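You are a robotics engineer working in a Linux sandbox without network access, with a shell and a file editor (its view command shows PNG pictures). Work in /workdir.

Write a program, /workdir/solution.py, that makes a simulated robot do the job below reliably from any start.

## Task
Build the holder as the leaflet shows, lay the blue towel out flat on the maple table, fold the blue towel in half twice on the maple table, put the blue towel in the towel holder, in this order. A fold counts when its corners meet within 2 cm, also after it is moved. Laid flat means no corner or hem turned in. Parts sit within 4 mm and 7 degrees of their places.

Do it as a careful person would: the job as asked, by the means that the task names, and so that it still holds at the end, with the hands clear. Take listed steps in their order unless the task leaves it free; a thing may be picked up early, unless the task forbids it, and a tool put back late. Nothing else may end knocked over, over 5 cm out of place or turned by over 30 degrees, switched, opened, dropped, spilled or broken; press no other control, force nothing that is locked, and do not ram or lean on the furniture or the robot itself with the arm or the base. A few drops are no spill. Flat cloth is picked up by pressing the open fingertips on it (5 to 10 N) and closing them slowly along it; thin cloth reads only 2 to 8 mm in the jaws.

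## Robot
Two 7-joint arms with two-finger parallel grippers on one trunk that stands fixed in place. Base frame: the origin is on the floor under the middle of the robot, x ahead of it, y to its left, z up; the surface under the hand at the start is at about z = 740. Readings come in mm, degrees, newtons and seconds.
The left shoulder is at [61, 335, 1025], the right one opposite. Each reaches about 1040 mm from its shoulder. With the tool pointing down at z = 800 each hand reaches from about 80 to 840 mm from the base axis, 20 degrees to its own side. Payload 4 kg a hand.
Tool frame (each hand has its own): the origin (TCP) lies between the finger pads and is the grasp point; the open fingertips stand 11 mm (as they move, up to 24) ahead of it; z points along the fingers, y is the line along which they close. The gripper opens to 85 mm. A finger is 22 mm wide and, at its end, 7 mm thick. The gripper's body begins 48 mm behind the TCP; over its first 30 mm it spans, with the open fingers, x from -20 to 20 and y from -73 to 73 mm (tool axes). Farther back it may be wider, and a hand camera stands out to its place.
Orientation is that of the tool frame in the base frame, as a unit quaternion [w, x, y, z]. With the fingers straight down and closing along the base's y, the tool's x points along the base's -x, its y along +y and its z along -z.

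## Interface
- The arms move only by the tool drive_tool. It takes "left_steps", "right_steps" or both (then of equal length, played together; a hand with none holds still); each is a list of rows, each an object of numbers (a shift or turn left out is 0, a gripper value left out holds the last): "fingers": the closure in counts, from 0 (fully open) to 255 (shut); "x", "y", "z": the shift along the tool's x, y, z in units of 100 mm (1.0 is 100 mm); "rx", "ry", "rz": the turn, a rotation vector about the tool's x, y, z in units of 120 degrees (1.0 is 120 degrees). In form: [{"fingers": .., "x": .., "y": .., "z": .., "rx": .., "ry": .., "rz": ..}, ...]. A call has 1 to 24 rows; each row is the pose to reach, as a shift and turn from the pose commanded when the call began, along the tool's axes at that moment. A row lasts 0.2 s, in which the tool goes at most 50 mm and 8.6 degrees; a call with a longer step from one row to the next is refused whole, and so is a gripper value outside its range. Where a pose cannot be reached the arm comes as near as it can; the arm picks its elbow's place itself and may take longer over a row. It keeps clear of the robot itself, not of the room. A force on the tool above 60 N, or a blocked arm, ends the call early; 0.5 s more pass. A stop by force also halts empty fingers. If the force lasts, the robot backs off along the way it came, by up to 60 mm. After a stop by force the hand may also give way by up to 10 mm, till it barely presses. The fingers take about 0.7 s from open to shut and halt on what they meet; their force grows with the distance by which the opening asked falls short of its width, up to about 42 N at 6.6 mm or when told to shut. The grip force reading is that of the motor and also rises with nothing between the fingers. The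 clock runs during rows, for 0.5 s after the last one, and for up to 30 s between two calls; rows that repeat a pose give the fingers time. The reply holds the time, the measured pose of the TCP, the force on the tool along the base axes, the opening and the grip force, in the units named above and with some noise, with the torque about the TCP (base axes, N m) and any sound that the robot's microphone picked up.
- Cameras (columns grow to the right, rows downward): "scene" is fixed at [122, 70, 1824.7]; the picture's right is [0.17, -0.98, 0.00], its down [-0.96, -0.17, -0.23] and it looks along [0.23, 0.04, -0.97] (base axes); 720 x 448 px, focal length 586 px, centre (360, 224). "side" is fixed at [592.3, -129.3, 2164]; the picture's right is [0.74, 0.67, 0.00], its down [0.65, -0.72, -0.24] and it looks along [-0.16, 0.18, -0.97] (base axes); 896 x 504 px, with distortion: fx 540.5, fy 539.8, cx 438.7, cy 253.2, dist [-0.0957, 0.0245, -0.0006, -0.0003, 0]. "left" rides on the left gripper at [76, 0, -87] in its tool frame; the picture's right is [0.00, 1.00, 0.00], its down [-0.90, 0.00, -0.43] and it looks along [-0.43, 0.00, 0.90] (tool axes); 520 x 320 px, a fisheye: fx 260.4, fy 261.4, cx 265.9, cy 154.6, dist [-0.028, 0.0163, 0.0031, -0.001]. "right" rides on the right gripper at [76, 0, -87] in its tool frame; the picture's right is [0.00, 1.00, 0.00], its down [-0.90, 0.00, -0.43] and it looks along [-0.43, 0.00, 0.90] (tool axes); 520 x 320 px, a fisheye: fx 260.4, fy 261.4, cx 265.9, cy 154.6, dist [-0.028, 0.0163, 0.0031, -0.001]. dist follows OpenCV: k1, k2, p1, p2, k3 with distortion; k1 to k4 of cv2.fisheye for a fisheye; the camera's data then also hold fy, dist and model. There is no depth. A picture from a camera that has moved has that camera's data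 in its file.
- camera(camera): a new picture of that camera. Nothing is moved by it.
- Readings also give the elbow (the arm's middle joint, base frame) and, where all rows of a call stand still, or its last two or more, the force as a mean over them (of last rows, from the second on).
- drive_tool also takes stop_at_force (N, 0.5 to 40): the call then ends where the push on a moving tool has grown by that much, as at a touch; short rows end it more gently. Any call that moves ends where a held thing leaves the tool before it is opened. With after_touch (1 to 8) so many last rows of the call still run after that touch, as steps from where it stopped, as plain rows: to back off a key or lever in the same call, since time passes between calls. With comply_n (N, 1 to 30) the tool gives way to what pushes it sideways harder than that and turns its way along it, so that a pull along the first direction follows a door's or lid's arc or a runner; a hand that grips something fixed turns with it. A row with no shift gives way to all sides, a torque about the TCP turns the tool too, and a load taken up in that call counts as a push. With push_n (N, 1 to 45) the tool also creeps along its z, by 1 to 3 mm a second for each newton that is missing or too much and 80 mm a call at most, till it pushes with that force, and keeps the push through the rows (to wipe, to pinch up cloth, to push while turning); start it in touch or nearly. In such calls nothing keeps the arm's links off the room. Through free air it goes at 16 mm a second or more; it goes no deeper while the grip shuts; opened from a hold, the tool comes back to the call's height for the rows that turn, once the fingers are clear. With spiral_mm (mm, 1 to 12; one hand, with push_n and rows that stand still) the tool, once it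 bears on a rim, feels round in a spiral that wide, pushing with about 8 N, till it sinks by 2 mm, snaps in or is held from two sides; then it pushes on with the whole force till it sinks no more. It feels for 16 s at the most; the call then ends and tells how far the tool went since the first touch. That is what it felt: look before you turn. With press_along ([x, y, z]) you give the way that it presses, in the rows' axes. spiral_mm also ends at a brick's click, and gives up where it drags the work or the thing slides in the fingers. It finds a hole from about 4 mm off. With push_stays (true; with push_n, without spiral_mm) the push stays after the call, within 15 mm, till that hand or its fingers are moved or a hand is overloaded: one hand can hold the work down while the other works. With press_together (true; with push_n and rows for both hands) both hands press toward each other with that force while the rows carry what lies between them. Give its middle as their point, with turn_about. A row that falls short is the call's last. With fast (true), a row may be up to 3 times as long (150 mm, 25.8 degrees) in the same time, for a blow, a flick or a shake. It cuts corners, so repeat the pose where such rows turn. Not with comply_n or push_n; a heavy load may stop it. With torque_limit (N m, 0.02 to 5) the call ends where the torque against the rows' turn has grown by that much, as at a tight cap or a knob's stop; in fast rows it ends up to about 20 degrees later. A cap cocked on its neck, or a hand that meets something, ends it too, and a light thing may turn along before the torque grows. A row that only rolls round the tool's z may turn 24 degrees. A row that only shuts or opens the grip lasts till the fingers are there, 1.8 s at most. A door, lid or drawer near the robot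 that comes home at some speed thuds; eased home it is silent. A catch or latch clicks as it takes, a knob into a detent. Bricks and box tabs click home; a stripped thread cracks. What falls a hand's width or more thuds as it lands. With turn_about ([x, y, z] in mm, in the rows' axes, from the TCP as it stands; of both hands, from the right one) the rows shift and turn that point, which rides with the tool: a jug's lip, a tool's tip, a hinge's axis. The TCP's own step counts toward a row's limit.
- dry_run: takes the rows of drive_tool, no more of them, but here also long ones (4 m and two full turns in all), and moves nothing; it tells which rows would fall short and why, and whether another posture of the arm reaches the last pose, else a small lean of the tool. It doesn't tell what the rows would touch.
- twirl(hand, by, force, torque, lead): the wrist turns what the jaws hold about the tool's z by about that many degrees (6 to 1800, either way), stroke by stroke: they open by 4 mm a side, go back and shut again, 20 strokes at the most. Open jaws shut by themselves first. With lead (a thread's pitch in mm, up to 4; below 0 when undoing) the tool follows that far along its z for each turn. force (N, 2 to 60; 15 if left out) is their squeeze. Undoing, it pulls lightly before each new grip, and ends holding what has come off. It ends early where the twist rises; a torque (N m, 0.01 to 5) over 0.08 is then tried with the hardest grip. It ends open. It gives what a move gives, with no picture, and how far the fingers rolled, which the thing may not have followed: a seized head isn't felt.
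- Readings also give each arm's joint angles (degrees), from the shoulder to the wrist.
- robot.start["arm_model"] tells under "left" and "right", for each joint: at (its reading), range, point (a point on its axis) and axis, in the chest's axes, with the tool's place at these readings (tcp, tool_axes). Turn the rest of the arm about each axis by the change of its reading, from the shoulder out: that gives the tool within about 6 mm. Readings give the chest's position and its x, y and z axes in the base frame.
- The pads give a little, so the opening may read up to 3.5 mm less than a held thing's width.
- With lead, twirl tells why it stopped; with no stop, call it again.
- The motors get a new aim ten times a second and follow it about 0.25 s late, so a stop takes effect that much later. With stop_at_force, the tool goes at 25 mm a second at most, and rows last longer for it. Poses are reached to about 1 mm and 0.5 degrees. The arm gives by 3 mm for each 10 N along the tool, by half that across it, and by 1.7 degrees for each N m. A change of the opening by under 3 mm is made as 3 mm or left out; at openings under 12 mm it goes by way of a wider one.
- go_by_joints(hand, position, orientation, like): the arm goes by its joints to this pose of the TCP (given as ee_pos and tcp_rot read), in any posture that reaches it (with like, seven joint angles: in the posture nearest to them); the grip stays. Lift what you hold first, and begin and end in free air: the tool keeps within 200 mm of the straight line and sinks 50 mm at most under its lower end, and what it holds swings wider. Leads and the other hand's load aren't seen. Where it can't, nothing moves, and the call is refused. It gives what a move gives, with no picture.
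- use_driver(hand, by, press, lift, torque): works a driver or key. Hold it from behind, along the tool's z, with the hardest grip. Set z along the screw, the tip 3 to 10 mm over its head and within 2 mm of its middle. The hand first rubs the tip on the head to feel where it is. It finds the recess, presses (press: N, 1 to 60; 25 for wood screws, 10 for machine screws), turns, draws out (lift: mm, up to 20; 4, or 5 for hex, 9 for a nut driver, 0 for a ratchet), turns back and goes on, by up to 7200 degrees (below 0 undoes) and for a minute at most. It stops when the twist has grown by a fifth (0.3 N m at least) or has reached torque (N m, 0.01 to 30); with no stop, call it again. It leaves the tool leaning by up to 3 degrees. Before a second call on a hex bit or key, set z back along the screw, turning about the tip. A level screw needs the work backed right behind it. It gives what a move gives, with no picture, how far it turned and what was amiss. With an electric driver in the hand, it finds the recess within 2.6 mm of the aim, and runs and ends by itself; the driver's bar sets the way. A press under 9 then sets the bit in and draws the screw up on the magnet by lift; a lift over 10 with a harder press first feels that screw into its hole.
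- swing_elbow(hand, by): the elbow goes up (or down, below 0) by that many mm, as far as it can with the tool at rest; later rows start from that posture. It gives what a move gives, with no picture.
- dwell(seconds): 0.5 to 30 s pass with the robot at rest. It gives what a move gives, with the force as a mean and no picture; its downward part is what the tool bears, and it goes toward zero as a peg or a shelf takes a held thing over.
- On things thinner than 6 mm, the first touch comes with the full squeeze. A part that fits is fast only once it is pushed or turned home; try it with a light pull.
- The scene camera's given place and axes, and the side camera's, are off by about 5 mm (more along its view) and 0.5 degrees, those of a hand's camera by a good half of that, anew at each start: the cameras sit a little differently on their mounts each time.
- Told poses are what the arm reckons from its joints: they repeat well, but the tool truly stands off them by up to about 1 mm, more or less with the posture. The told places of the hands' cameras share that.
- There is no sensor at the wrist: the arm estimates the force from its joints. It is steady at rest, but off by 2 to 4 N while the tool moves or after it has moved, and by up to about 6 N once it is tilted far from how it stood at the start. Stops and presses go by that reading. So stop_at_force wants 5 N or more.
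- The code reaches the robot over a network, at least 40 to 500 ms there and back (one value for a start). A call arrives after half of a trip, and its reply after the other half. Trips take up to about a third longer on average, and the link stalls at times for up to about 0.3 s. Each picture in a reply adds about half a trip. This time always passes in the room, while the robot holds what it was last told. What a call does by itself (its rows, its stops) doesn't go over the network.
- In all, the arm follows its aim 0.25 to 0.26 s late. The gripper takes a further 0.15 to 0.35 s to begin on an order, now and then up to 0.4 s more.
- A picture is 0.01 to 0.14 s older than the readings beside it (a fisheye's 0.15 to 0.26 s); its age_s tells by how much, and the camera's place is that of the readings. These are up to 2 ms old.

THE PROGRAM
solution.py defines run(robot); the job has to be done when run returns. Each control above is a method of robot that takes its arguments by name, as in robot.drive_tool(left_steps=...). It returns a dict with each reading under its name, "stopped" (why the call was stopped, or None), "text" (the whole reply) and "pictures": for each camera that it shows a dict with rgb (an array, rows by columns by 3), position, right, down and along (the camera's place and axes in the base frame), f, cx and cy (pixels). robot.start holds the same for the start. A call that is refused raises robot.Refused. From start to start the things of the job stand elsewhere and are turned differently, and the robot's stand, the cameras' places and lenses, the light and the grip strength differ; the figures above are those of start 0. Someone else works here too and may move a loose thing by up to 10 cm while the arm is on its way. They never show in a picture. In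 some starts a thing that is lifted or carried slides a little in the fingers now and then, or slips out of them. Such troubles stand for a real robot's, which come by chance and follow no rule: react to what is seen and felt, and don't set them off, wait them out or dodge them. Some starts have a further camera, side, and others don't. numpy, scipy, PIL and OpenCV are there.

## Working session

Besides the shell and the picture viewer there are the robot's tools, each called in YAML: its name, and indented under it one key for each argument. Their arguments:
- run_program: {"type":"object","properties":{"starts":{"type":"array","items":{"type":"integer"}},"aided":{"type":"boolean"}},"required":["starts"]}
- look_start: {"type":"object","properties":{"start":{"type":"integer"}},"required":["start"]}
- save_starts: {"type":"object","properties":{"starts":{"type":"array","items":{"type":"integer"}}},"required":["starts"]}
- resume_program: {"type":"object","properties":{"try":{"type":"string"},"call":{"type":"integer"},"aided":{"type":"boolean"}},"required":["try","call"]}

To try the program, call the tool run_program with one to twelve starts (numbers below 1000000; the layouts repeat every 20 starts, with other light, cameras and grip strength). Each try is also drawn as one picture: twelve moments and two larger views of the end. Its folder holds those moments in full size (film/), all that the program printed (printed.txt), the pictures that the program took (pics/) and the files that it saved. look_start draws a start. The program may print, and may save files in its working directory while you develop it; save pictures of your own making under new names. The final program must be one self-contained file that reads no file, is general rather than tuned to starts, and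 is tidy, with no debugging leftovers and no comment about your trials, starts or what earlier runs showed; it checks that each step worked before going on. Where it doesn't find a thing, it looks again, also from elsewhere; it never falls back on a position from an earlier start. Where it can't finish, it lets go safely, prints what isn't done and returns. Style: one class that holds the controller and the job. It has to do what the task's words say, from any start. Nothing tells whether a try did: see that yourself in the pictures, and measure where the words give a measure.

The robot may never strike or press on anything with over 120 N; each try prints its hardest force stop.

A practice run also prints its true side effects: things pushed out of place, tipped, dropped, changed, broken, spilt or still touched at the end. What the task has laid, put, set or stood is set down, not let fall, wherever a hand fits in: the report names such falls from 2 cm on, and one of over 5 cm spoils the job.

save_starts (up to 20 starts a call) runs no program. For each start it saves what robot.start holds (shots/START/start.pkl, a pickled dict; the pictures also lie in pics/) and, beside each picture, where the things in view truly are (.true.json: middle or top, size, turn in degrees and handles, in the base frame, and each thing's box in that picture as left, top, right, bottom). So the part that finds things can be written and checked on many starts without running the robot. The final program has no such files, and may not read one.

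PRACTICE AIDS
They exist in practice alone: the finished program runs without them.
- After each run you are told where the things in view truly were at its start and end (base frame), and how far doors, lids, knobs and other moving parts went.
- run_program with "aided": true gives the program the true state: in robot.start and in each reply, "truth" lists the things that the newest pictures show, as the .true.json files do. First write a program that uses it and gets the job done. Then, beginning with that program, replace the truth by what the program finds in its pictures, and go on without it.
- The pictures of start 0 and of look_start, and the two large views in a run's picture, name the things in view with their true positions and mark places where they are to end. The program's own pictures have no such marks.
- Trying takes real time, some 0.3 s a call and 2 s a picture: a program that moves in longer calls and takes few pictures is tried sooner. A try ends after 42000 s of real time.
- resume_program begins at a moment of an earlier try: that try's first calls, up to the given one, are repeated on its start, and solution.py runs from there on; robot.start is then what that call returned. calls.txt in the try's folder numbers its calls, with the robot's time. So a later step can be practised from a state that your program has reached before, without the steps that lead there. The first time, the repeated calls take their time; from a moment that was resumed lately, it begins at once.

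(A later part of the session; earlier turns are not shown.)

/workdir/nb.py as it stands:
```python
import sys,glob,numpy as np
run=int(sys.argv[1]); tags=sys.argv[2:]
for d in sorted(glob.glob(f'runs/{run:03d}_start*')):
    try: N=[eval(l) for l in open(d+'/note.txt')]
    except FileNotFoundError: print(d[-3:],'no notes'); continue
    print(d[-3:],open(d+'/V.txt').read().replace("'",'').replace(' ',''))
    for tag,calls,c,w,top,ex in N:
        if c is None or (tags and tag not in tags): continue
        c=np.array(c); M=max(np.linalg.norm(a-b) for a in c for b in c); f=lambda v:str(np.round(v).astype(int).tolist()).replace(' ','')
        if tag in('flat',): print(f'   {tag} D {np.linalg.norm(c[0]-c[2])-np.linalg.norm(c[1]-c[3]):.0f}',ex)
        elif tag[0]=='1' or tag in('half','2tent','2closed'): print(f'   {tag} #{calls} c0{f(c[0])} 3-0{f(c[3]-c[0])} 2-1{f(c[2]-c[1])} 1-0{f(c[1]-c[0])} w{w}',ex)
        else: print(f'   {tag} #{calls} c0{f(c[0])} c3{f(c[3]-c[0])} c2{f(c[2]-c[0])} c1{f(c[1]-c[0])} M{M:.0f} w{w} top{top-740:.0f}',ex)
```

run_program:
  starts: [240,241,242,243,244,245,246,247,248,249,250,251]
  aided: true

```text
start 240: the program crashed; ended at 305 s after 138 calls; force stops 0; side effects: none; picture: runs/076_start240/film.png
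truly, at the start (base frame, mm): towel holder middle [388.0, -211.0, 749.0], turned -78.0 degrees; side slat middle [363.0, 501.0, 782.0], turned -94.0 degrees; side slat middle [360.0, 461.0, 782.0], turned -94.0 degrees; cross slat middle [357.0, 422.0, 786.0], turned -94.0 degrees; blue towel middle [382.0, 136.0, 761.0], its own corners [[458.0, 46.0, 741.0], [402.0, 133.0, 741.0], [352.0, 297.0, 741.0], [470.0, 141.0, 741.0]], 27% lying open; maple table top [585.0, 120.0, 740.0], turned -90.0 degrees; towel holder top [370.0, -214.0, 759.0], turned -78.0 degrees; slat board middle [360.0, 461.0, 754.0], turned -94.0 degrees; towel holder leaflet middle [696.0, 138.0, 873.0], turned -88.0 degrees; filter base middle [875.0, 563.0, 772.0], turned -88.0 degrees
truly, at the end (base frame, mm): towel holder middle [388.0, -211.0, 749.0], turned -78.0 degrees; side slat middle [363.0, 501.0, 782.0], turned -94.0 degrees; side slat middle [360.0, 461.0, 782.0], turned -94.0 degrees; cross slat middle [357.0, 422.0, 786.0], turned -94.0 degrees; blue towel middle [429.0, 88.0, 749.0], its own corners [[534.0, 97.0, 741.0], [458.0, 104.0, 741.0], [479.0, 198.0, 741.0], [474.0, 205.0, 742.0]], 31% lying open; maple table top [585.0, 120.0, 740.0], turned -90.0 degrees; towel holder top [370.0, -214.0, 759.0], turned -78.0 degrees; towel holder leaflet middle [696.0, 138.0, 873.0], turned -88.0 degrees; slat board middle [360.0, 461.0, 754.0], turned -94.0 degrees
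Traceback (most recent call last):
  File "solution.py", line 1547, in run
    if k == 0: raise SystemError
               ^^^^^^^^^^^^^^^^^
SystemError

start 241: the program ran to its end; ended at 291 s after 138 calls; force stops 0; side effects: none; picture: runs/076_start241/film.png
truly, at the start (base frame, mm): towel holder middle [401.0, -213.0, 749.0], turned -107.0 degrees; side slat middle [402.0, 501.0, 782.0], turned -97.0 degrees; side slat middle [397.0, 461.0, 782.0], turned -97.0 degrees; cross slat middle [392.0, 422.0, 786.0], turned -97.0 degrees; blue towel middle [382.0, 136.0, 761.0], its own corners [[458.0, 46.0, 741.0], [402.0, 133.0, 741.0], [352.0, 297.0, 741.0], [470.0, 141.0, 741.0]], 27% lying open; maple table top [585.0, 120.0, 740.0], turned -90.0 degrees; towel holder top [384.0, -208.0, 759.0], turned -107.0 degrees; slat board middle [397.0, 461.0, 754.0], turned -97.0 degrees; towel holder leaflet middle [716.0, 138.0, 873.0], turned -93.0 degrees
truly, at the end (base frame, mm): towel holder middle [401.0, -213.0, 749.0], turned -107.0 degrees; side slat middle [402.0, 501.0, 782.0], turned -97.0 degrees; side slat middle [397.0, 462.0, 782.0], turned -97.0 degrees; cross slat middle [392.0, 422.0, 786.0], turned -97.0 degrees; blue towel middle [426.0, 95.0, 749.0], its own corners [[546.0, 100.0, 741.0], [458.0, 119.0, 741.0], [477.0, 204.0, 741.0], [476.0, 204.0, 743.0]], 31% lying open; maple table top [585.0, 120.0, 740.0], turned -90.0 degrees; towel holder top [384.0, -208.0, 759.0], turned -107.0 degrees; slat board middle [397.0, 462.0, 754.0], turned -97.0 degrees; towel holder leaflet middle [716.0, 138.0, 873.0], turned -93.0 degrees

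start 242: the program ran to its end; ended at 333 s after 202 calls; force stops 0; side effects: none; picture: runs/076_start242/film.png
truly, at the start (base frame, mm): towel holder middle [371.0, -204.0, 749.0], turned -99.0 degrees; side slat middle [383.0, 508.0, 782.0], turned -76.0 degrees; side slat middle [392.0, 469.0, 782.0], turned -76.0 degrees; cross slat middle [402.0, 430.0, 786.0], turned -76.0 degrees; blue towel middle [382.0, 136.0, 761.0], its own corners [[458.0, 46.0, 741.0], [402.0, 133.0, 741.0], [352.0, 297.0, 741.0], [470.0, 141.0, 741.0]], 27% lying open; maple table top [585.0, 120.0, 740.0], turned -90.0 degrees; towel holder top [353.0, -201.0, 759.0], turned -99.0 degrees; slat board middle [392.0, 469.0, 754.0], turned -76.0 degrees; towel holder leaflet middle [717.0, 127.0, 873.0], turned -93.0 degrees
truly, at the end (base frame, mm): towel holder middle [371.0, -204.0, 749.0], turned -99.0 degrees; side slat middle [383.0, 508.0, 782.0], turned -76.0 degrees; side slat middle [392.0, 469.0, 782.0], turned -76.0 degrees; cross slat middle [402.0, 430.0, 786.0], turned -76.0 degrees; blue towel middle [399.0, 104.0, 745.0], its own corners [[470.0, 182.0, 743.0], [462.0, 207.0, 742.0], [445.0, 218.0, 741.0], [452.0, 183.0, 746.0]], 28% lying open; maple table top [585.0, 120.0, 740.0], turned -90.0 degrees; towel holder top [353.0, -201.0, 759.0], turned -99.0 degrees; towel holder leaflet middle [717.0, 127.0, 873.0], turned -93.0 degrees; slat board middle [392.0, 469.0, 754.0], turned -76.0 degrees

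start 243: the program ran to its end; ended at 271 s after 138 calls; force stops 0; side effects: none; picture: runs/076_start243/film.png
truly, at the start (base frame, mm): towel holder middle [382.0, -221.0, 749.0], turned -105.0 degrees; side slat middle [395.0, 502.0, 782.0], turned -90.0 degrees; side slat middle [395.0, 462.0, 782.0], turned -90.0 degrees; cross slat middle [396.0, 422.0, 786.0], turned -90.0 degrees; blue towel middle [382.0, 136.0, 761.0], its own corners [[458.0, 46.0, 741.0], [402.0, 133.0, 741.0], [352.0, 297.0, 741.0], [470.0, 141.0, 741.0]], 27% lying open; maple table top [585.0, 120.0, 740.0], turned -90.0 degrees; towel holder top [364.0, -216.0, 759.0], turned -105.0 degrees; towel holder leaflet middle [701.0, 96.0, 873.0], turned -98.0 degrees; slat board middle [395.0, 462.0, 754.0], turned -90.0 degrees
truly, at the end (base frame, mm): towel holder middle [382.0, -221.0, 749.0], turned -105.0 degrees; side slat middle [395.0, 502.0, 782.0], turned -90.0 degrees; side slat middle [395.0, 462.0, 782.0], turned -90.0 degrees; cross slat middle [396.0, 422.0, 786.0], turned -90.0 degrees; blue towel middle [427.0, 83.0, 747.0], its own corners [[550.0, 85.0, 741.0], [467.0, 78.0, 741.0], [479.0, 194.0, 741.0], [474.0, 193.0, 743.0]], 31% lying open; maple table top [585.0, 120.0, 740.0], turned -90.0 degrees; towel holder top [364.0, -216.0, 759.0], turned -105.0 degrees; towel holder leaflet middle [701.0, 96.0, 873.0], turned -98.0 degrees; slat board middle [395.0, 462.0, 754.0], turned -90.0 degrees

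start 244: the program ran to its end; ended at 346 s after 200 calls; force stops 0; side effects: none; picture: runs/076_start244/film.png
truly, at the start (base frame, mm): towel holder middle [399.0, -226.0, 749.0], turned -64.0 degrees; side slat middle [366.0, 507.0, 782.0], turned -88.0 degrees; side slat middle [367.0, 467.0, 782.0], turned -88.0 degrees; cross slat middle [369.0, 427.0, 786.0], turned -88.0 degrees; blue towel middle [382.0, 136.0, 761.0], its own corners [[458.0, 46.0, 741.0], [402.0, 133.0, 741.0], [352.0, 297.0, 741.0], [470.0, 141.0, 741.0]], 27% lying open; maple table top [585.0, 120.0, 740.0], turned -90.0 degrees; towel holder top [383.0, -234.0, 759.0], turned -64.0 degrees; slat board middle [367.0, 467.0, 754.0], turned -88.0 degrees; towel holder leaflet middle [693.0, 120.0, 873.0], turned -90.0 degrees
truly, at the end (base frame, mm): towel holder middle [399.0, -226.0, 749.0], turned -64.0 degrees; side slat middle [366.0, 507.0, 782.0], turned -88.0 degrees; side slat middle [367.0, 467.0, 782.0], turned -88.0 degrees; cross slat middle [369.0, 427.0, 786.0], turned -88.0 degrees; blue towel middle [418.0, 117.0, 744.0], its own corners [[494.0, 199.0, 744.0], [487.0, 211.0, 742.0], [485.0, 212.0, 741.0], [464.0, 211.0, 745.0]], 27% lying open; maple table top [585.0, 120.0, 740.0], turned -90.0 degrees; towel holder top [383.0, -234.0, 759.0], turned -64.0 degrees; towel holder leaflet middle [693.0, 120.0, 873.0], turned -90.0 degrees; slat board middle [367.0, 467.0, 754.0], turned -88.0 degrees

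start 245: the program ran to its end; ended at 311 s after 136 calls; force stops 0; side effects: none; picture: runs/076_start245/film.png
truly, at the start (base frame, mm): towel holder middle [375.0, -223.0, 749.0], turned -77.0 degrees; side slat middle [369.0, 501.0, 782.0], turned -93.0 degrees; side slat middle [367.0, 461.0, 782.0], turned -93.0 degrees; cross slat middle [364.0, 421.0, 786.0], turned -93.0 degrees; blue towel middle [382.0, 136.0, 761.0], its own corners [[458.0, 46.0, 741.0], [402.0, 133.0, 741.0], [352.0, 297.0, 741.0], [470.0, 141.0, 741.0]], 27% lying open; maple table top [585.0, 120.0, 740.0], turned -90.0 degrees; towel holder top [358.0, -227.0, 759.0], turned -77.0 degrees; slat board middle [367.0, 461.0, 754.0], turned -93.0 degrees; towel holder leaflet middle [703.0, 141.0, 873.0], turned -93.0 degrees
truly, at the end (base frame, mm): towel holder middle [375.0, -223.0, 749.0], turned -77.0 degrees; side slat middle [369.0, 501.0, 782.0], turned -93.0 degrees; side slat middle [367.0, 461.0, 782.0], turned -93.0 degrees; cross slat middle [364.0, 421.0, 786.0], turned -93.0 degrees; blue towel middle [428.0, 72.0, 748.0], its own corners [[543.0, 79.0, 742.0], [456.0, 83.0, 741.0], [475.0, 184.0, 741.0], [468.0, 187.0, 743.0]], 32% lying open; maple table top [585.0, 120.0, 740.0], turned -90.0 degrees; towel holder top [358.0, -227.0, 759.0], turned -77.0 degrees; towel holder leaflet middle [703.0, 141.0, 873.0], turned -93.0 degrees; slat board middle [367.0, 461.0, 754.0], turned -93.0 degrees

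start 246: the program ran to its end; ended at 278 s after 136 calls; force stops 0; side effects: none; picture: runs/076_start246/film.png
truly, at the start (base frame, mm): towel holder middle [388.0, -199.0, 749.0], turned -70.0 degrees; side slat middle [391.0, 501.0, 782.0], turned -91.0 degrees; side slat middle [390.0, 461.0, 782.0], turned -91.0 degrees; cross slat middle [390.0, 421.0, 786.0], turned -91.0 degrees; blue towel middle [382.0, 136.0, 761.0], its own corners [[458.0, 46.0, 741.0], [402.0, 133.0, 741.0], [352.0, 297.0, 741.0], [470.0, 141.0, 741.0]], 27% lying open; maple table top [585.0, 120.0, 740.0], turned -90.0 degrees; towel holder top [371.0, -205.0, 759.0], turned -70.0 degrees; slat board middle [390.0, 461.0, 754.0], turned -91.0 degrees; towel holder leaflet middle [695.0, 98.0, 873.0], turned -93.0 degrees
truly, at the end (base frame, mm): towel holder middle [388.0, -199.0, 749.0], turned -70.0 degrees; side slat middle [391.0, 501.0, 782.0], turned -91.0 degrees; side slat middle [390.0, 461.0, 782.0], turned -91.0 degrees; cross slat middle [390.0, 421.0, 786.0], turned -91.0 degrees; blue towel middle [427.0, 119.0, 748.0], its own corners [[545.0, 134.0, 741.0], [456.0, 126.0, 741.0], [480.0, 223.0, 741.0], [471.0, 237.0, 741.0]], 31% lying open; maple table top [585.0, 120.0, 740.0], turned -90.0 degrees; towel holder top [371.0, -205.0, 759.0], turned -70.0 degrees; slat board middle [390.0, 461.0, 754.0], turned -91.0 degrees; towel holder leaflet middle [695.0, 98.0, 873.0], turned -93.0 degrees

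start 247: the program ran to its end; ended at 275 s after 150 calls; force stops 0; side effects: none; picture: runs/076_start247/film.png
truly, at the start (base frame, mm): towel holder middle [353.0, -201.0, 749.0], turned -89.0 degrees; side slat middle [380.0, 505.0, 782.0], turned -90.0 degrees; side slat middle [380.0, 465.0, 782.0], turned -90.0 degrees; cross slat middle [380.0, 425.0, 786.0], turned -90.0 degrees; blue towel middle [382.0, 136.0, 761.0], its own corners [[458.0, 46.0, 741.0], [402.0, 133.0, 741.0], [352.0, 297.0, 741.0], [470.0, 141.0, 741.0]], 27% lying open; maple table top [585.0, 120.0, 740.0], turned -90.0 degrees; towel holder top [335.0, -201.0, 759.0], turned -89.0 degrees; slat board middle [380.0, 465.0, 754.0], turned -90.0 degrees; towel holder leaflet middle [684.0, 145.0, 873.0], turned -81.0 degrees
truly, at the end (base frame, mm): towel holder middle [353.0, -201.0, 749.0], turned -89.0 degrees; side slat middle [380.0, 505.0, 782.0], turned -90.0 degrees; side slat middle [380.0, 465.0, 782.0], turned -90.0 degrees; cross slat middle [380.0, 425.0, 786.0], turned -90.0 degrees; blue towel middle [427.0, 64.0, 751.0], its own corners [[526.0, 81.0, 741.0], [395.0, 57.0, 741.0], [462.0, 184.0, 741.0], [464.0, 188.0, 759.0]], 31% lying open; maple table top [585.0, 120.0, 740.0], turned -90.0 degrees; towel holder top [335.0, -201.0, 759.0], turned -89.0 degrees; towel holder leaflet middle [684.0, 145.0, 873.0], turned -81.0 degrees; slat board middle [380.0, 465.0, 754.0], turned -90.0 degrees

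start 248: the program ran to its end; ended at 304 s after 138 calls; force stops 0; side effects: none; picture: runs/076_start248/film.png
truly, at the start (base frame, mm): towel holder middle [383.0, -256.0, 749.0], turned -101.0 degrees; side slat middle [380.0, 455.0, 782.0], turned -90.0 degrees; side slat middle [380.0, 415.0, 782.0], turned -90.0 degrees; cross slat middle [380.0, 375.0, 786.0], turned -90.0 degrees; blue towel middle [382.0, 86.0, 761.0], its own corners [[458.0, -4.0, 741.0], [402.0, 83.0, 741.0], [352.0, 247.0, 741.0], [470.0, 91.0, 741.0]], 27% lying open; maple table top [585.0, 70.0, 740.0], turned -90.0 degrees; towel holder top [366.0, -253.0, 759.0], turned -101.0 degrees; slat board middle [380.0, 415.0, 754.0], turned -90.0 degrees; towel holder leaflet middle [722.0, 41.0, 873.0], turned -93.0 degrees; filter base middle [866.0, 498.0, 772.0], turned -78.0 degrees
truly, at the end (base frame, mm): towel holder middle [383.0, -256.0, 749.0], turned -101.0 degrees; side slat middle [380.0, 455.0, 782.0], turned -90.0 degrees; side slat middle [380.0, 415.0, 782.0], turned -90.0 degrees; cross slat middle [380.0, 375.0, 786.0], turned -90.0 degrees; blue towel middle [419.0, 39.0, 749.0], its own corners [[528.0, 57.0, 741.0], [466.0, 47.0, 741.0], [477.0, 146.0, 745.0], [473.0, 147.0, 746.0]], 30% lying open; maple table top [585.0, 70.0, 740.0], turned -90.0 degrees; towel holder top [366.0, -253.0, 759.0], turned -101.0 degrees; slat board middle [380.0, 415.0, 754.0], turned -90.0 degrees; towel holder leaflet middle [722.0, 41.0, 873.0], turned -93.0 degrees

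start 249: the program ran to its end; ended at 287 s after 138 calls; force stops 0; side effects: none; picture: runs/076_start249/film.png
truly, at the start (base frame, mm): towel holder middle [400.0, -207.0, 749.0], turned -84.0 degrees; side slat middle [372.0, 500.0, 782.0], turned -91.0 degrees; side slat middle [371.0, 460.0, 782.0], turned -91.0 degrees; cross slat middle [370.0, 420.0, 786.0], turned -91.0 degrees; blue towel middle [382.0, 136.0, 761.0], its own corners [[458.0, 46.0, 741.0], [402.0, 133.0, 741.0], [352.0, 297.0, 741.0], [470.0, 141.0, 741.0]], 27% lying open; maple table top [585.0, 120.0, 740.0], turned -90.0 degrees; towel holder top [383.0, -209.0, 759.0], turned -84.0 degrees; slat board middle [371.0, 460.0, 754.0], turned -91.0 degrees; towel holder leaflet middle [711.0, 125.0, 873.0], turned -85.0 degrees
truly, at the end (base frame, mm): towel holder middle [400.0, -207.0, 749.0], turned -84.0 degrees; side slat middle [372.0, 500.0, 782.0], turned -91.0 degrees; side slat middle [371.0, 460.0, 782.0], turned -91.0 degrees; cross slat middle [370.0, 420.0, 786.0], turned -91.0 degrees; blue towel middle [422.0, 81.0, 748.0], its own corners [[533.0, 96.0, 741.0], [472.0, 93.0, 741.0], [473.0, 191.0, 741.0], [474.0, 187.0, 743.0]], 31% lying open; maple table top [585.0, 120.0, 740.0], turned -90.0 degrees; towel holder top [383.0, -209.0, 759.0], turned -84.0 degrees; towel holder leaflet middle [711.0, 125.0, 873.0], turned -85.0 degrees; slat board middle [371.0, 460.0, 754.0], turned -91.0 degrees

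start 250: the program ran to its end; ended at 395 s after 202 calls; force stops 0; side effects: none; picture: runs/076_start250/film.png
truly, at the start (base frame, mm): towel holder middle [401.0, -219.0, 749.0], turned -89.0 degrees; side slat middle [363.0, 509.0, 782.0], turned -81.0 degrees; side slat middle [369.0, 470.0, 782.0], turned -81.0 degrees; cross slat middle [375.0, 430.0, 786.0], turned -81.0 degrees; blue towel middle [382.0, 136.0, 761.0], its own corners [[458.0, 46.0, 741.0], [402.0, 133.0, 741.0], [352.0, 297.0, 741.0], [470.0, 141.0, 741.0]], 27% lying open; maple table top [585.0, 120.0, 740.0], turned -90.0 degrees; towel holder top [383.0, -219.0, 759.0], turned -89.0 degrees; slat board middle [369.0, 470.0, 754.0], turned -81.0 degrees; towel holder leaflet middle [690.0, 129.0, 873.0], turned -98.0 degrees
truly, at the end (base frame, mm): towel holder middle [401.0, -219.0, 749.0], turned -89.0 degrees; side slat middle [363.0, 509.0, 782.0], turned -81.0 degrees; side slat middle [369.0, 470.0, 782.0], turned -81.0 degrees; cross slat middle [375.0, 430.0, 786.0], turned -81.0 degrees; blue towel middle [416.0, 78.0, 745.0], its own corners [[489.0, 159.0, 743.0], [483.0, 176.0, 743.0], [485.0, 178.0, 741.0], [457.0, 172.0, 745.0]], 27% lying open; maple table top [585.0, 120.0, 740.0], turned -90.0 degrees; towel holder top [383.0, -219.0, 759.0], turned -89.0 degrees; towel holder leaflet middle [690.0, 129.0, 873.0], turned -98.0 degrees; slat board middle [369.0, 470.0, 754.0], turned -81.0 degrees

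start 251: the program ran to its end; ended at 378 s after 170 calls; force stops 0; side effects: none; picture: runs/076_start251/film.png
truly, at the start (base frame, mm): towel holder middle [361.0, -219.0, 749.0], turned -86.0 degrees; side slat middle [405.0, 509.0, 782.0], turned -90.0 degrees; side slat middle [405.0, 469.0, 782.0], turned -90.0 degrees; cross slat middle [405.0, 429.0, 786.0], turned -90.0 degrees; blue towel middle [382.0, 136.0, 761.0], its own corners [[458.0, 46.0, 741.0], [402.0, 133.0, 741.0], [352.0, 297.0, 741.0], [470.0, 141.0, 741.0]], 27% lying open; maple table top [585.0, 120.0, 740.0], turned -90.0 degrees; towel holder top [343.0, -220.0, 759.0], turned -86.0 degrees; towel holder leaflet middle [697.0, 118.0, 873.0], turned -98.0 degrees; slat board middle [405.0, 469.0, 754.0], turned -90.0 degrees
truly, at the end (base frame, mm): towel holder middle [361.0, -219.0, 749.0], turned -86.0 degrees; side slat middle [405.0, 509.0, 782.0], turned -90.0 degrees; side slat middle [405.0, 469.0, 782.0], turned -90.0 degrees; cross slat middle [405.0, 429.0, 786.0], turned -90.0 degrees; blue towel middle [419.0, 71.0, 748.0], its own corners [[497.0, 148.0, 751.0], [487.0, 157.0, 741.0], [468.0, 164.0, 741.0], [469.0, 164.0, 757.0]], 24% lying open; maple table top [585.0, 120.0, 740.0], turned -90.0 degrees; towel holder top [343.0, -220.0, 759.0], turned -86.0 degrees; towel holder leaflet middle [697.0, 118.0, 873.0], turned -98.0 degrees; slat board middle [405.0, 469.0, 754.0], turned -90.0 degrees
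```

```bash
cd /workdir; python nb.py 76 half 2tent 2closed 2hung packet 3closed 3hung again 4closed 4hung | cut -c1-140; grep -h "^closed" runs/076_start24{0,1,3}/say.txt | cut -c1-130
```

```text
240 ({bite:36,thick:4.5,push:7,most:15,pitches:(0,18)},{w:56,ease:7})
   half #103 c0[545,199,741] 3-0[-6,6,1] 2-1[-8,3,2] 1-0[-274,2,0] w[85.1, 85.1] (9, [274.0, 196.0, 291.0, 197.0])
   2tent #108 c0[524,201,741] 3-0[-7,5,2] 2-1[-8,3,2] 1-0[-231,1,0] w[15.2, 15.2] 
   2closed #110 c0[524,201,741] 3-0[-9,6,2] 2-1[-8,2,2] 1-0[-232,1,0] w[12.0, 6.8] 
   2hung #113 c0[425,127,741] c3[-12,78,53] c2[-39,74,41] c1[-63,-7,0] M112 w[12.0, 6.1] top179 
   packet #126 c0[534,97,741] c3[-60,108,1] c2[-55,101,0] c1[-76,7,0] M124 w[85.1, 85.1] top39 (68, [150.0, 201.0, 205.0, 201.0])
241 ({bite:50,thick:4.5,push:7,most:15,pitches:(-3,8)},{w:60,ease:7})
   half #103 c0[540,210,741] 3-0[-4,4,0] 2-1[-3,4,11] 1-0[-272,-2,1] w[84.8, 84.8] (4, [275.0, 197.0, 281.0, 197.0])
   2tent #108 c0[520,210,741] 3-0[-7,3,1] 2-1[-4,3,10] 1-0[-229,-1,1] w[14.7, 14.7] 
   2closed #110 c0[521,203,741] 3-0[-9,5,1] 2-1[-4,2,9] 1-0[-234,4,2] w[12.5, 6.4] 
   2hung #113 c0[428,142,741] c3[-12,67,51] c2[-41,69,40] c1[-78,-16,0] M118 w[12.5, 6.1] top174 
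   packet #126 c0[546,100,741] c3[-70,104,2] c2[-69,104,0] c1[-88,19,0] M125 w[85.1, 85.1] top35 (75, [158.0, 193.0, 223.0, 204.0])
242 ({bite:64,thick:4.5,push:7,most:15,pitches:(0,18)},{w:56,ease:4})
   half #103 c0[542,202,742] 3-0[-7,4,0] 2-1[-6,3,3] 1-0[-275,-1,-1] w[84.8, 85.2] (7, [278.0, 195.0, 283.0, 197.0])
   2tent #108 c0[523,204,742] 3-0[-8,3,1] 2-1[-5,3,3] 1-0[-235,-2,-1] w[14.8, 15.2] 
   2closed #110 c0[523,196,741] 3-0[-12,-1,2] 2-1[-5,3,3] 1-0[-236,4,0] w[8.0, 4.4] 
   2hung #113 c0[398,193,771] c3[3,1,14] c2[-15,8,10] c1[-15,4,5] M20 w[4.4, 4.4] top177 
   packet #126 c0[493,190,744] c3[-9,1,2] c2[-19,15,-3] c1[-5,4,-2] M24 w[85.2, 85.2] top22 (11, [141.0, 206.0, 148.0, 196.0])
   3closed #131 c0[499,200,743] c3[-9,-5,3] c2[-24,16,-2] c1[-9,10,-1] M29 w[8.0, 3.6] top35 
   3hung #134 c0[418,190,764] c3[3,-3,19] c2[-7,30,26] c1[-1,13,8] M40 w[6.8, 3.6] top161 
   again #147 c0[483,189,741] c3[-16,1,4] c2[-29,33,0] c1[-11,24,2] M44 w[85.2, 85.2] top26 (16, [202.0, 117.0, 202.0, 156.0])
   4closed #152 c0[487,197,742] c3[-19,1,4] c2[-27,31,-1] c1[-9,22,1] M41 w[6.8, 6.4] top39 
   4hung #155 c0[401,190,778] c3[5,-1,22] c2[-11,31,17] c1[-6,24,2] M37 w[6.0, 4.8] top166 
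   again #168 c0[470,182,743] c3[-18,1,3] c2[-25,36,-2] c1[-8,25,-1] M44 w[84.8, 85.2] top32 (15, [211.0, 141.0, 201.0, 152.0])
243 ({bite:36,thick:7,push:7,most:15,pitches:(-3,8)},{w:60,ease:4})
   half #103 c0[542,197,741] 3-0[-8,5,0] 2-1[-5,1,7] 1-0[-274,-2,1] w[85.3, 85.3] (7, [199.0, 280.0, 196.0, 283.0])
   2tent #108 c0[521,198,741] 3-0[-10,3,1] 2-1[-5,1,6] 1-0[-231,-3,1] w[14.8, 14.0] 
   2closed #110 c0[522,191,741] 3-0[-10,5,1] 2-1[-4,0,6] 1-0[-233,4,1] w[12.5, 5.6] 
   2hung #113 c0[461,119,741] c3[-57,76,49] c2[-84,75,37] c1[-78,-1,0] M119 w[12.5, 5.6] top174 
   packet #126 c0[550,85,741] c3[-76,108,2] c2[-71,109,0] c1[-83,-7,0] M132 w[85.3, 85.3] top35 (74, [160.0, 190.0, 226.0, 206.0])
244 ({bite:50,thick:7,push:7,most:15,pitches:(0,18)},{w:56,ease:7})
   half #101 c0[543,207,742] 3-0[-9,6,-1] 2-1[-9,3,8] 1-0[-274,0,-1] w[84.9, 85.2] (8, [273.0, 198.0, 283.0, 198.0])
   2tent #106 c0[524,210,742] 3-0[-10,4,0] 2-1[-7,2,7] 1-0[-233,0,-1] w[15.3, 14.7] 
   2closed #108 c0[520,204,741] 3-0[-19,4,0] 2-1[-4,4,8] 1-0[-232,3,0] w[4.5, 6.3] 
   2hung #111 c0[414,207,771] c3[-3,3,21] c2[-27,4,13] c1[-20,-4,4] M30 w[3.9, 6.0] top178 
   packet #124 c0[493,209,743] c3[-10,-4,2] c2[-20,4,-2] c1[-7,-7,-2] M20 w[85.2, 85.2] top26 (5, [137.0, 195.0, 145.0, 199.0])
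   3closed #129 c0[521,208,744] c3[-33,9,2] c2[-19,4,-3] c1[-7,-6,-3] M34 w[11.7, 11.7] top31 
   3hung #132 c0[414,208,758] c3[-4,11,34] c2[-29,3,8] c1[-23,-3,1] M41 w[11.1, 8.4] top163 
   again #145 c0[489,210,742] c3[-26,9,2] c2[-11,1,-1] c1[-4,-5,-1] M28 w[85.2, 84.9] top27 (7, [137.0, 201.0, 148.0, 198.0])
   4closed #150 c0[518,201,742] c3[-39,14,2] c2[-12,6,-1] c1[-5,-1,-1] M41 w[4.8, 7.5] top31 
   4hung #153 c0[394,205,759] c3[5,14,40] c2[-8,8,3] c1[-2,6,2] M43 w[4.8, 6.3] top167 
   again #166 c0[494,199,744] c3[-30,12,1] c2[-9,13,-3] c1[-7,12,-2] M32 w[85.2, 85.2] top22 (6, [144.0, 196.0, 147.0, 195.0])
245 ({bite:64,thick:7,push:7,most:15,pitches:(-3,8)},{w:60,ease:7})
   half #101 c0[540,190,741] 3-0[-6,5,0] 2-1[-5,4,5] 1-0[-273,0,2] w[85.2, 85.2] (6, [280.0, 196.0, 280.0, 197.0])
   2tent #106 c0[520,192,741] 3-0[-9,3,1] 2-1[-4,3,6] 1-0[-230,-2,2] w[15.1, 14.8] 
   2closed #108 c0[521,187,741] 3-0[-11,4,1] 2-1[-5,3,6] 1-0[-235,1,2] w[12.4, 6.5] 
   2hung #111 c0[441,114,741] c3[-28,72,52] c2[-63,79,39] c1[-79,-7,0] M108 w[12.4, 6.0] top179 
   packet #124 c0[543,79,742] c3[-75,108,1] c2[-68,105,-1] c1[-87,4,-1] M131 w[85.2, 84.8] top32 (73, [161.0, 205.0, 222.0, 204.0])
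246 ({bite:36,thick:4.5,push:12,most:15,pitches:(0,18)},{w:56,ease:4})
   half #101 c0[542,225,741] 3-0[-9,9,0] 2-1[-9,4,7] 1-0[-273,0,1] w[85.2, 85.2] (8, [276.0, 195.0, 284.0, 197.0])
   2tent #106 c0[521,229,741] 3-0[-11,6,0] 2-1[-8,3,7] 1-0[-233,-3,1] w[14.8, 14.4] 
   2closed #108 c0[521,230,741] 3-0[-13,8,0] 2-1[-7,2,7] 1-0[-234,-4,1] w[11.2, 3.6] 
   2hung #111 c0[434,169,741] c3[-32,63,52] c2[-53,59,39] c1[-60,-17,0] M99 w[11.2, 3.6] top175 
   packet #124 c0[545,134,741] c3[-74,103,0] c2[-65,89,0] c1[-89,-8,0] M127 w[84.8, 84.8] top35 (72, [205.0, 155.0, 204.0, 210.0])
247 ({bite:50,thick:4.5,push:12,most:15,pitches:(-3,8)},{w:60,ease:4})
   half #115 c0[543,185,742] 3-0[-8,6,0] 2-1[-7,1,4] 1-0[-275,1,1] w[85.1, 85.1] (6, [276.0, 194.0, 283.0, 199.0])
   2tent #120 c0[522,187,741] 3-0[-12,5,1] 2-1[-7,1,3] 1-0[-231,0,2] w[14.8, 14.8] 
   2closed #122 c0[522,185,741] 3-0[-12,5,1] 2-1[-8,0,5] 1-0[-233,2,2] w[12.9, 9.5] 
   2hung #125 c0[475,89,741] c3[-72,101,51] c2[-94,99,35] c1[-122,15,2] M141 w[12.9, 9.5] top171 
   packet #138 c0[526,81,741] c3[-62,107,18] c2[-64,103,0] c1[-131,-24,0] M149 w[85.1, 85.1] top41 (66, [146.0, 219.0, 202.0, 206.0])
248 ({bite:64,thick:4.5,push:12,most:15,pitches:(0,18)},{w:56,ease:7})
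   half #103 c0[543,152,741] 3-0[-5,5,2] 2-1[-6,6,4] 1-0[-275,-2,0] w[85.3, 85.3] (6, [277.0, 195.0, 278.0, 197.0])
   2tent #108 c0[521,156,741] 3-0[-7,3,2] 2-1[-5,6,3] 1-0[-232,-3,0] w[15.1, 14.3] 
   2closed #110 c0[524,146,741] 3-0[-10,4,2] 2-1[-5,5,5] 1-0[-236,6,0] w[13.2, 4.3] 
   2hung #113 c0[456,76,741] c3[-52,73,52] c2[-67,75,36] c1[-67,-6,0] M107 w[13.2, 4.3] top177 
   packet #126 c0[528,57,741] c3[-55,90,5] c2[-51,89,4] c1[-62,-10,0] M106 w[85.3, 85.3] top34 (67, [149.0, 189.0, 204.0, 204.0])
249 ({bite:36,thick:7,push:12,most:15,pitches:(-3,8)},{w:60,ease:7})
   half #103 c0[545,192,741] 3-0[-9,6,1] 2-1[-7,4,6] 1-0[-275,-1,2] w[85.1, 84.8] (5, [274.0, 195.0, 284.0, 197.0])
   2tent #108 c0[524,194,741] 3-0[-11,3,1] 2-1[-7,2,5] 1-0[-231,-2,2] w[14.7, 14.7] 
   2closed #110 c0[525,185,741] 3-0[-13,6,1] 2-1[-8,2,5] 1-0[-235,6,2] w[12.0, 4.0] 
   2hung #113 c0[450,113,741] c3[-45,76,51] c2[-69,76,39] c1[-61,4,0] M110 w[12.0, 4.0] top176 
   packet #126 c0[533,96,741] c3[-59,91,2] c2[-60,95,0] c1[-61,-3,0] M112 w[85.1, 85.1] top36 (70, [148.0, 195.0, 206.0, 201.0])
250 ({bite:50,thick:7,push:12,most:15,pitches:(0,18)},{w:56,ease:4})
   half #103 c0[545,167,742] 3-0[-9,5,0] 2-1[-9,6,6] 1-0[-275,0,0] w[85.3, 85.3] (7, [275.0, 195.0, 285.0, 199.0])
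   2tent #108 c0[526,168,741] 3-0[-11,4,1] 2-1[-8,5,5] 1-0[-235,0,1] w[14.0, 14.3] 
   2closed #110 c0[523,163,741] 3-0[-19,5,1] 2-1[-7,6,5] 1-0[-233,4,1] w[4.4, 6.0] 
   2hung #113 c0[422,162,773] c3[-3,3,19] c2[-29,10,7] c1[-26,1,4] M31 w[4.4, 4.4] top178 
   packet #126 c0[494,156,744] c3[-18,6,0] c2[-20,13,-3] c1[-9,-1,-3] M24 w[85.3, 85.3] top32 (9, [137.0, 194.0, 147.0, 197.0])
   3closed #131 c0[511,157,744] c3[-25,6,2] c2[-18,12,-3] c1[-8,-2,-3] M26 w[8.1, 13.5] top35 
   3hung #134 c0[401,168,767] c3[3,1,28] c2[-12,6,-4] c1[-5,0,2] M36 w[4.7, 13.3] top172 
   again #147 c0[481,170,743] c3[-21,6,1] c2[-3,4,-2] c1[-6,2,0] M22 w[85.3, 85.3] top23 (4, [196.0, 138.0, 196.0, 140.0])
   4closed #152 c0[506,172,743] c3[-29,7,2] c2[-5,8,-2] c1[-8,5,0] M30 w[6.5, 8.1] top32 
   4hung #155 c0[398,167,760] c3[7,6,36] c2[-12,17,4] c1[-3,10,5] M39 w[3.9, 6.0] top173 
   again #168 c0[489,159,743] c3[-32,13,2] c2[-4,19,-2] c1[-6,17,0] M35 w[85.3, 85.3] top26 (10, [198.0, 133.0, 199.0, 154.0])
251 ({bite:64,thick:7,push:12,most:15,pitches:(-3,8)},{w:60,ease:4})
   half #103 c0[540,175,741] 3-0[-3,4,1] 2-1[-4,5,7] 1-0[-274,-3,2] w[84.7, 85.1] (6, [277.0, 196.0, 279.0, 197.0])
   2tent #108 c0[522,174,741] 3-0[-9,3,2] 2-1[0,7,8] 1-0[-234,-3,2] w[13.3, 13.7] 
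   2closed #110 c0[522,168,741] 3-0[-15,7,2] 2-1[0,7,7] 1-0[-236,2,2] w[4.2, 4.6] 
   2hung #113 c0[399,165,768] c3[2,10,22] c2[-24,9,12] c1[-17,1,6] M28 w[4.2, 4.6] top172 
   packet #126 c0[494,165,741] c3[-17,9,4] c2[-20,12,0] c1[-7,2,0] M23 w[85.1, 85.1] top28 (11, [141.0, 196.0, 151.0, 196.0])
   3closed #131 c0[523,154,744] c3[-31,16,1] c2[-15,17,-3] c1[-3,7,-3] M35 w[4.2, 4.6] top34 
   3hung #134 c0[410,161,746] c3[3,12,36] c2[-22,12,3] c1[-14,7,3] M41 w[4.2, 4.6] top157 
   again #147 c0[497,148,751] c3[-28,16,6] c2[-29,16,-10] c1[-10,9,-10] M35 w[85.1, 85.1] top40 (10, [107.0, 196.0, 151.0, 192.0])
closed #34 t76(236)  l: [340.8 558.8 960.2] F[-0.3, -0.5, 0.9] w85.1 r: [442.  167.4 741.7] F[-1.4, -1.7, 7.1] w5.1
closed #41 t98(432)  l: [363.6 278.1 741.7] F[1.5, -3.4, 6.6] w4.0 r: [441.1 167.5 779. ] F[-2.2, 2.8, -1.5] w2.5
closed #64 t152(731)  l: [498.4 292.5 741.4] F[-0.4, 3.4, 8.1] w2.9 r: [492.9  17.8 741.8] F[-1.4, -2.7, 6.6] w3.6
closed #89 t219(1040)  l: [517.  171.7 741.8] F[0.0, -1.0, 6.4] w2.9 r: [269.2 176.8 741.8] F[-1.5, -1.9, 6.9] w2.9
closed #110 t274(1417)  l: [406.6 187.2 747.7] F[0.4, -0.3, 0.1] w12.0 r: [403.4  26.  748.9] F[-0.3, -0.3, 2.9] w6.8
closed #34 t74(224)  l: [340.3 559.3 960.1] F[1.2, 0.9, -0.5] w85.1 r: [445.8 167.7 741.8] F[2.5, -1.8, 6.0] w3.2
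closed #41 t93(408)  l: [364.  277.6 741.5] F[1.9, -0.8, 7.3] w3.8 r: [445.1 168.1 779.3] F[-0.4, 3.2, -1.4] w3.2
closed #64 t147(711)  l: [513.  294.8 741.7] F[0.8, 2.3, 5.9] w4.5 r: [509.1  17.2 741.4] F[1.1, -1.4, 7.2] w3.8
closed #89 t212(995)  l: [514.2 168.  741.7] F[0.7, -2.0, 5.9] w2.6 r: [265.6 173.1 741.6] F[1.0, -1.4, 8.1] w2.9
closed #110 t262(1319)  l: [402.8 197.1 747.5] F[0.6, -1.6, -1.1] w12.5 r: [402.2  32.5 747.1] F[0.4, 2.1, 1.6] w6.4
closed #34 t71(224)  l: [340.3 558.9 960.1] F[-0.5, 0.0, 1.1] w85.3 r: [445.3 165.3 741.5] F[-4.1, -0.4, 6.7] w4.1
closed #41 t87(378)  l: [362.8 276.9 741.4] F[1.0, -4.4, 7.4] w3.6 r: [443.4 166.8 778.3] F[-4.4, -0.3, 0.5] w2.4
closed #64 t138(701)  l: [504.5 300.3 741.5] F[-0.2, 2.0, 6.4] w3.2 r: [500.6  30.7 741.2] F[-2.1, -2.4, 6.0] w2.8
closed #89 t195(951)  l: [520.  169.  741.5] F[-1.3, 0.1, 8.1] w4.3 r: [271.9 176.5 741.6] F[-2.0, -1.3, 7.0] w4.8
closed #110 t244(1248)  l: [403.  183.3 744.5] F[-0.2, -1.3, -0.8] w12.5 r: [404.3  20.  744. ] F[-0.7, 1.2, 1.1] w5.6
```

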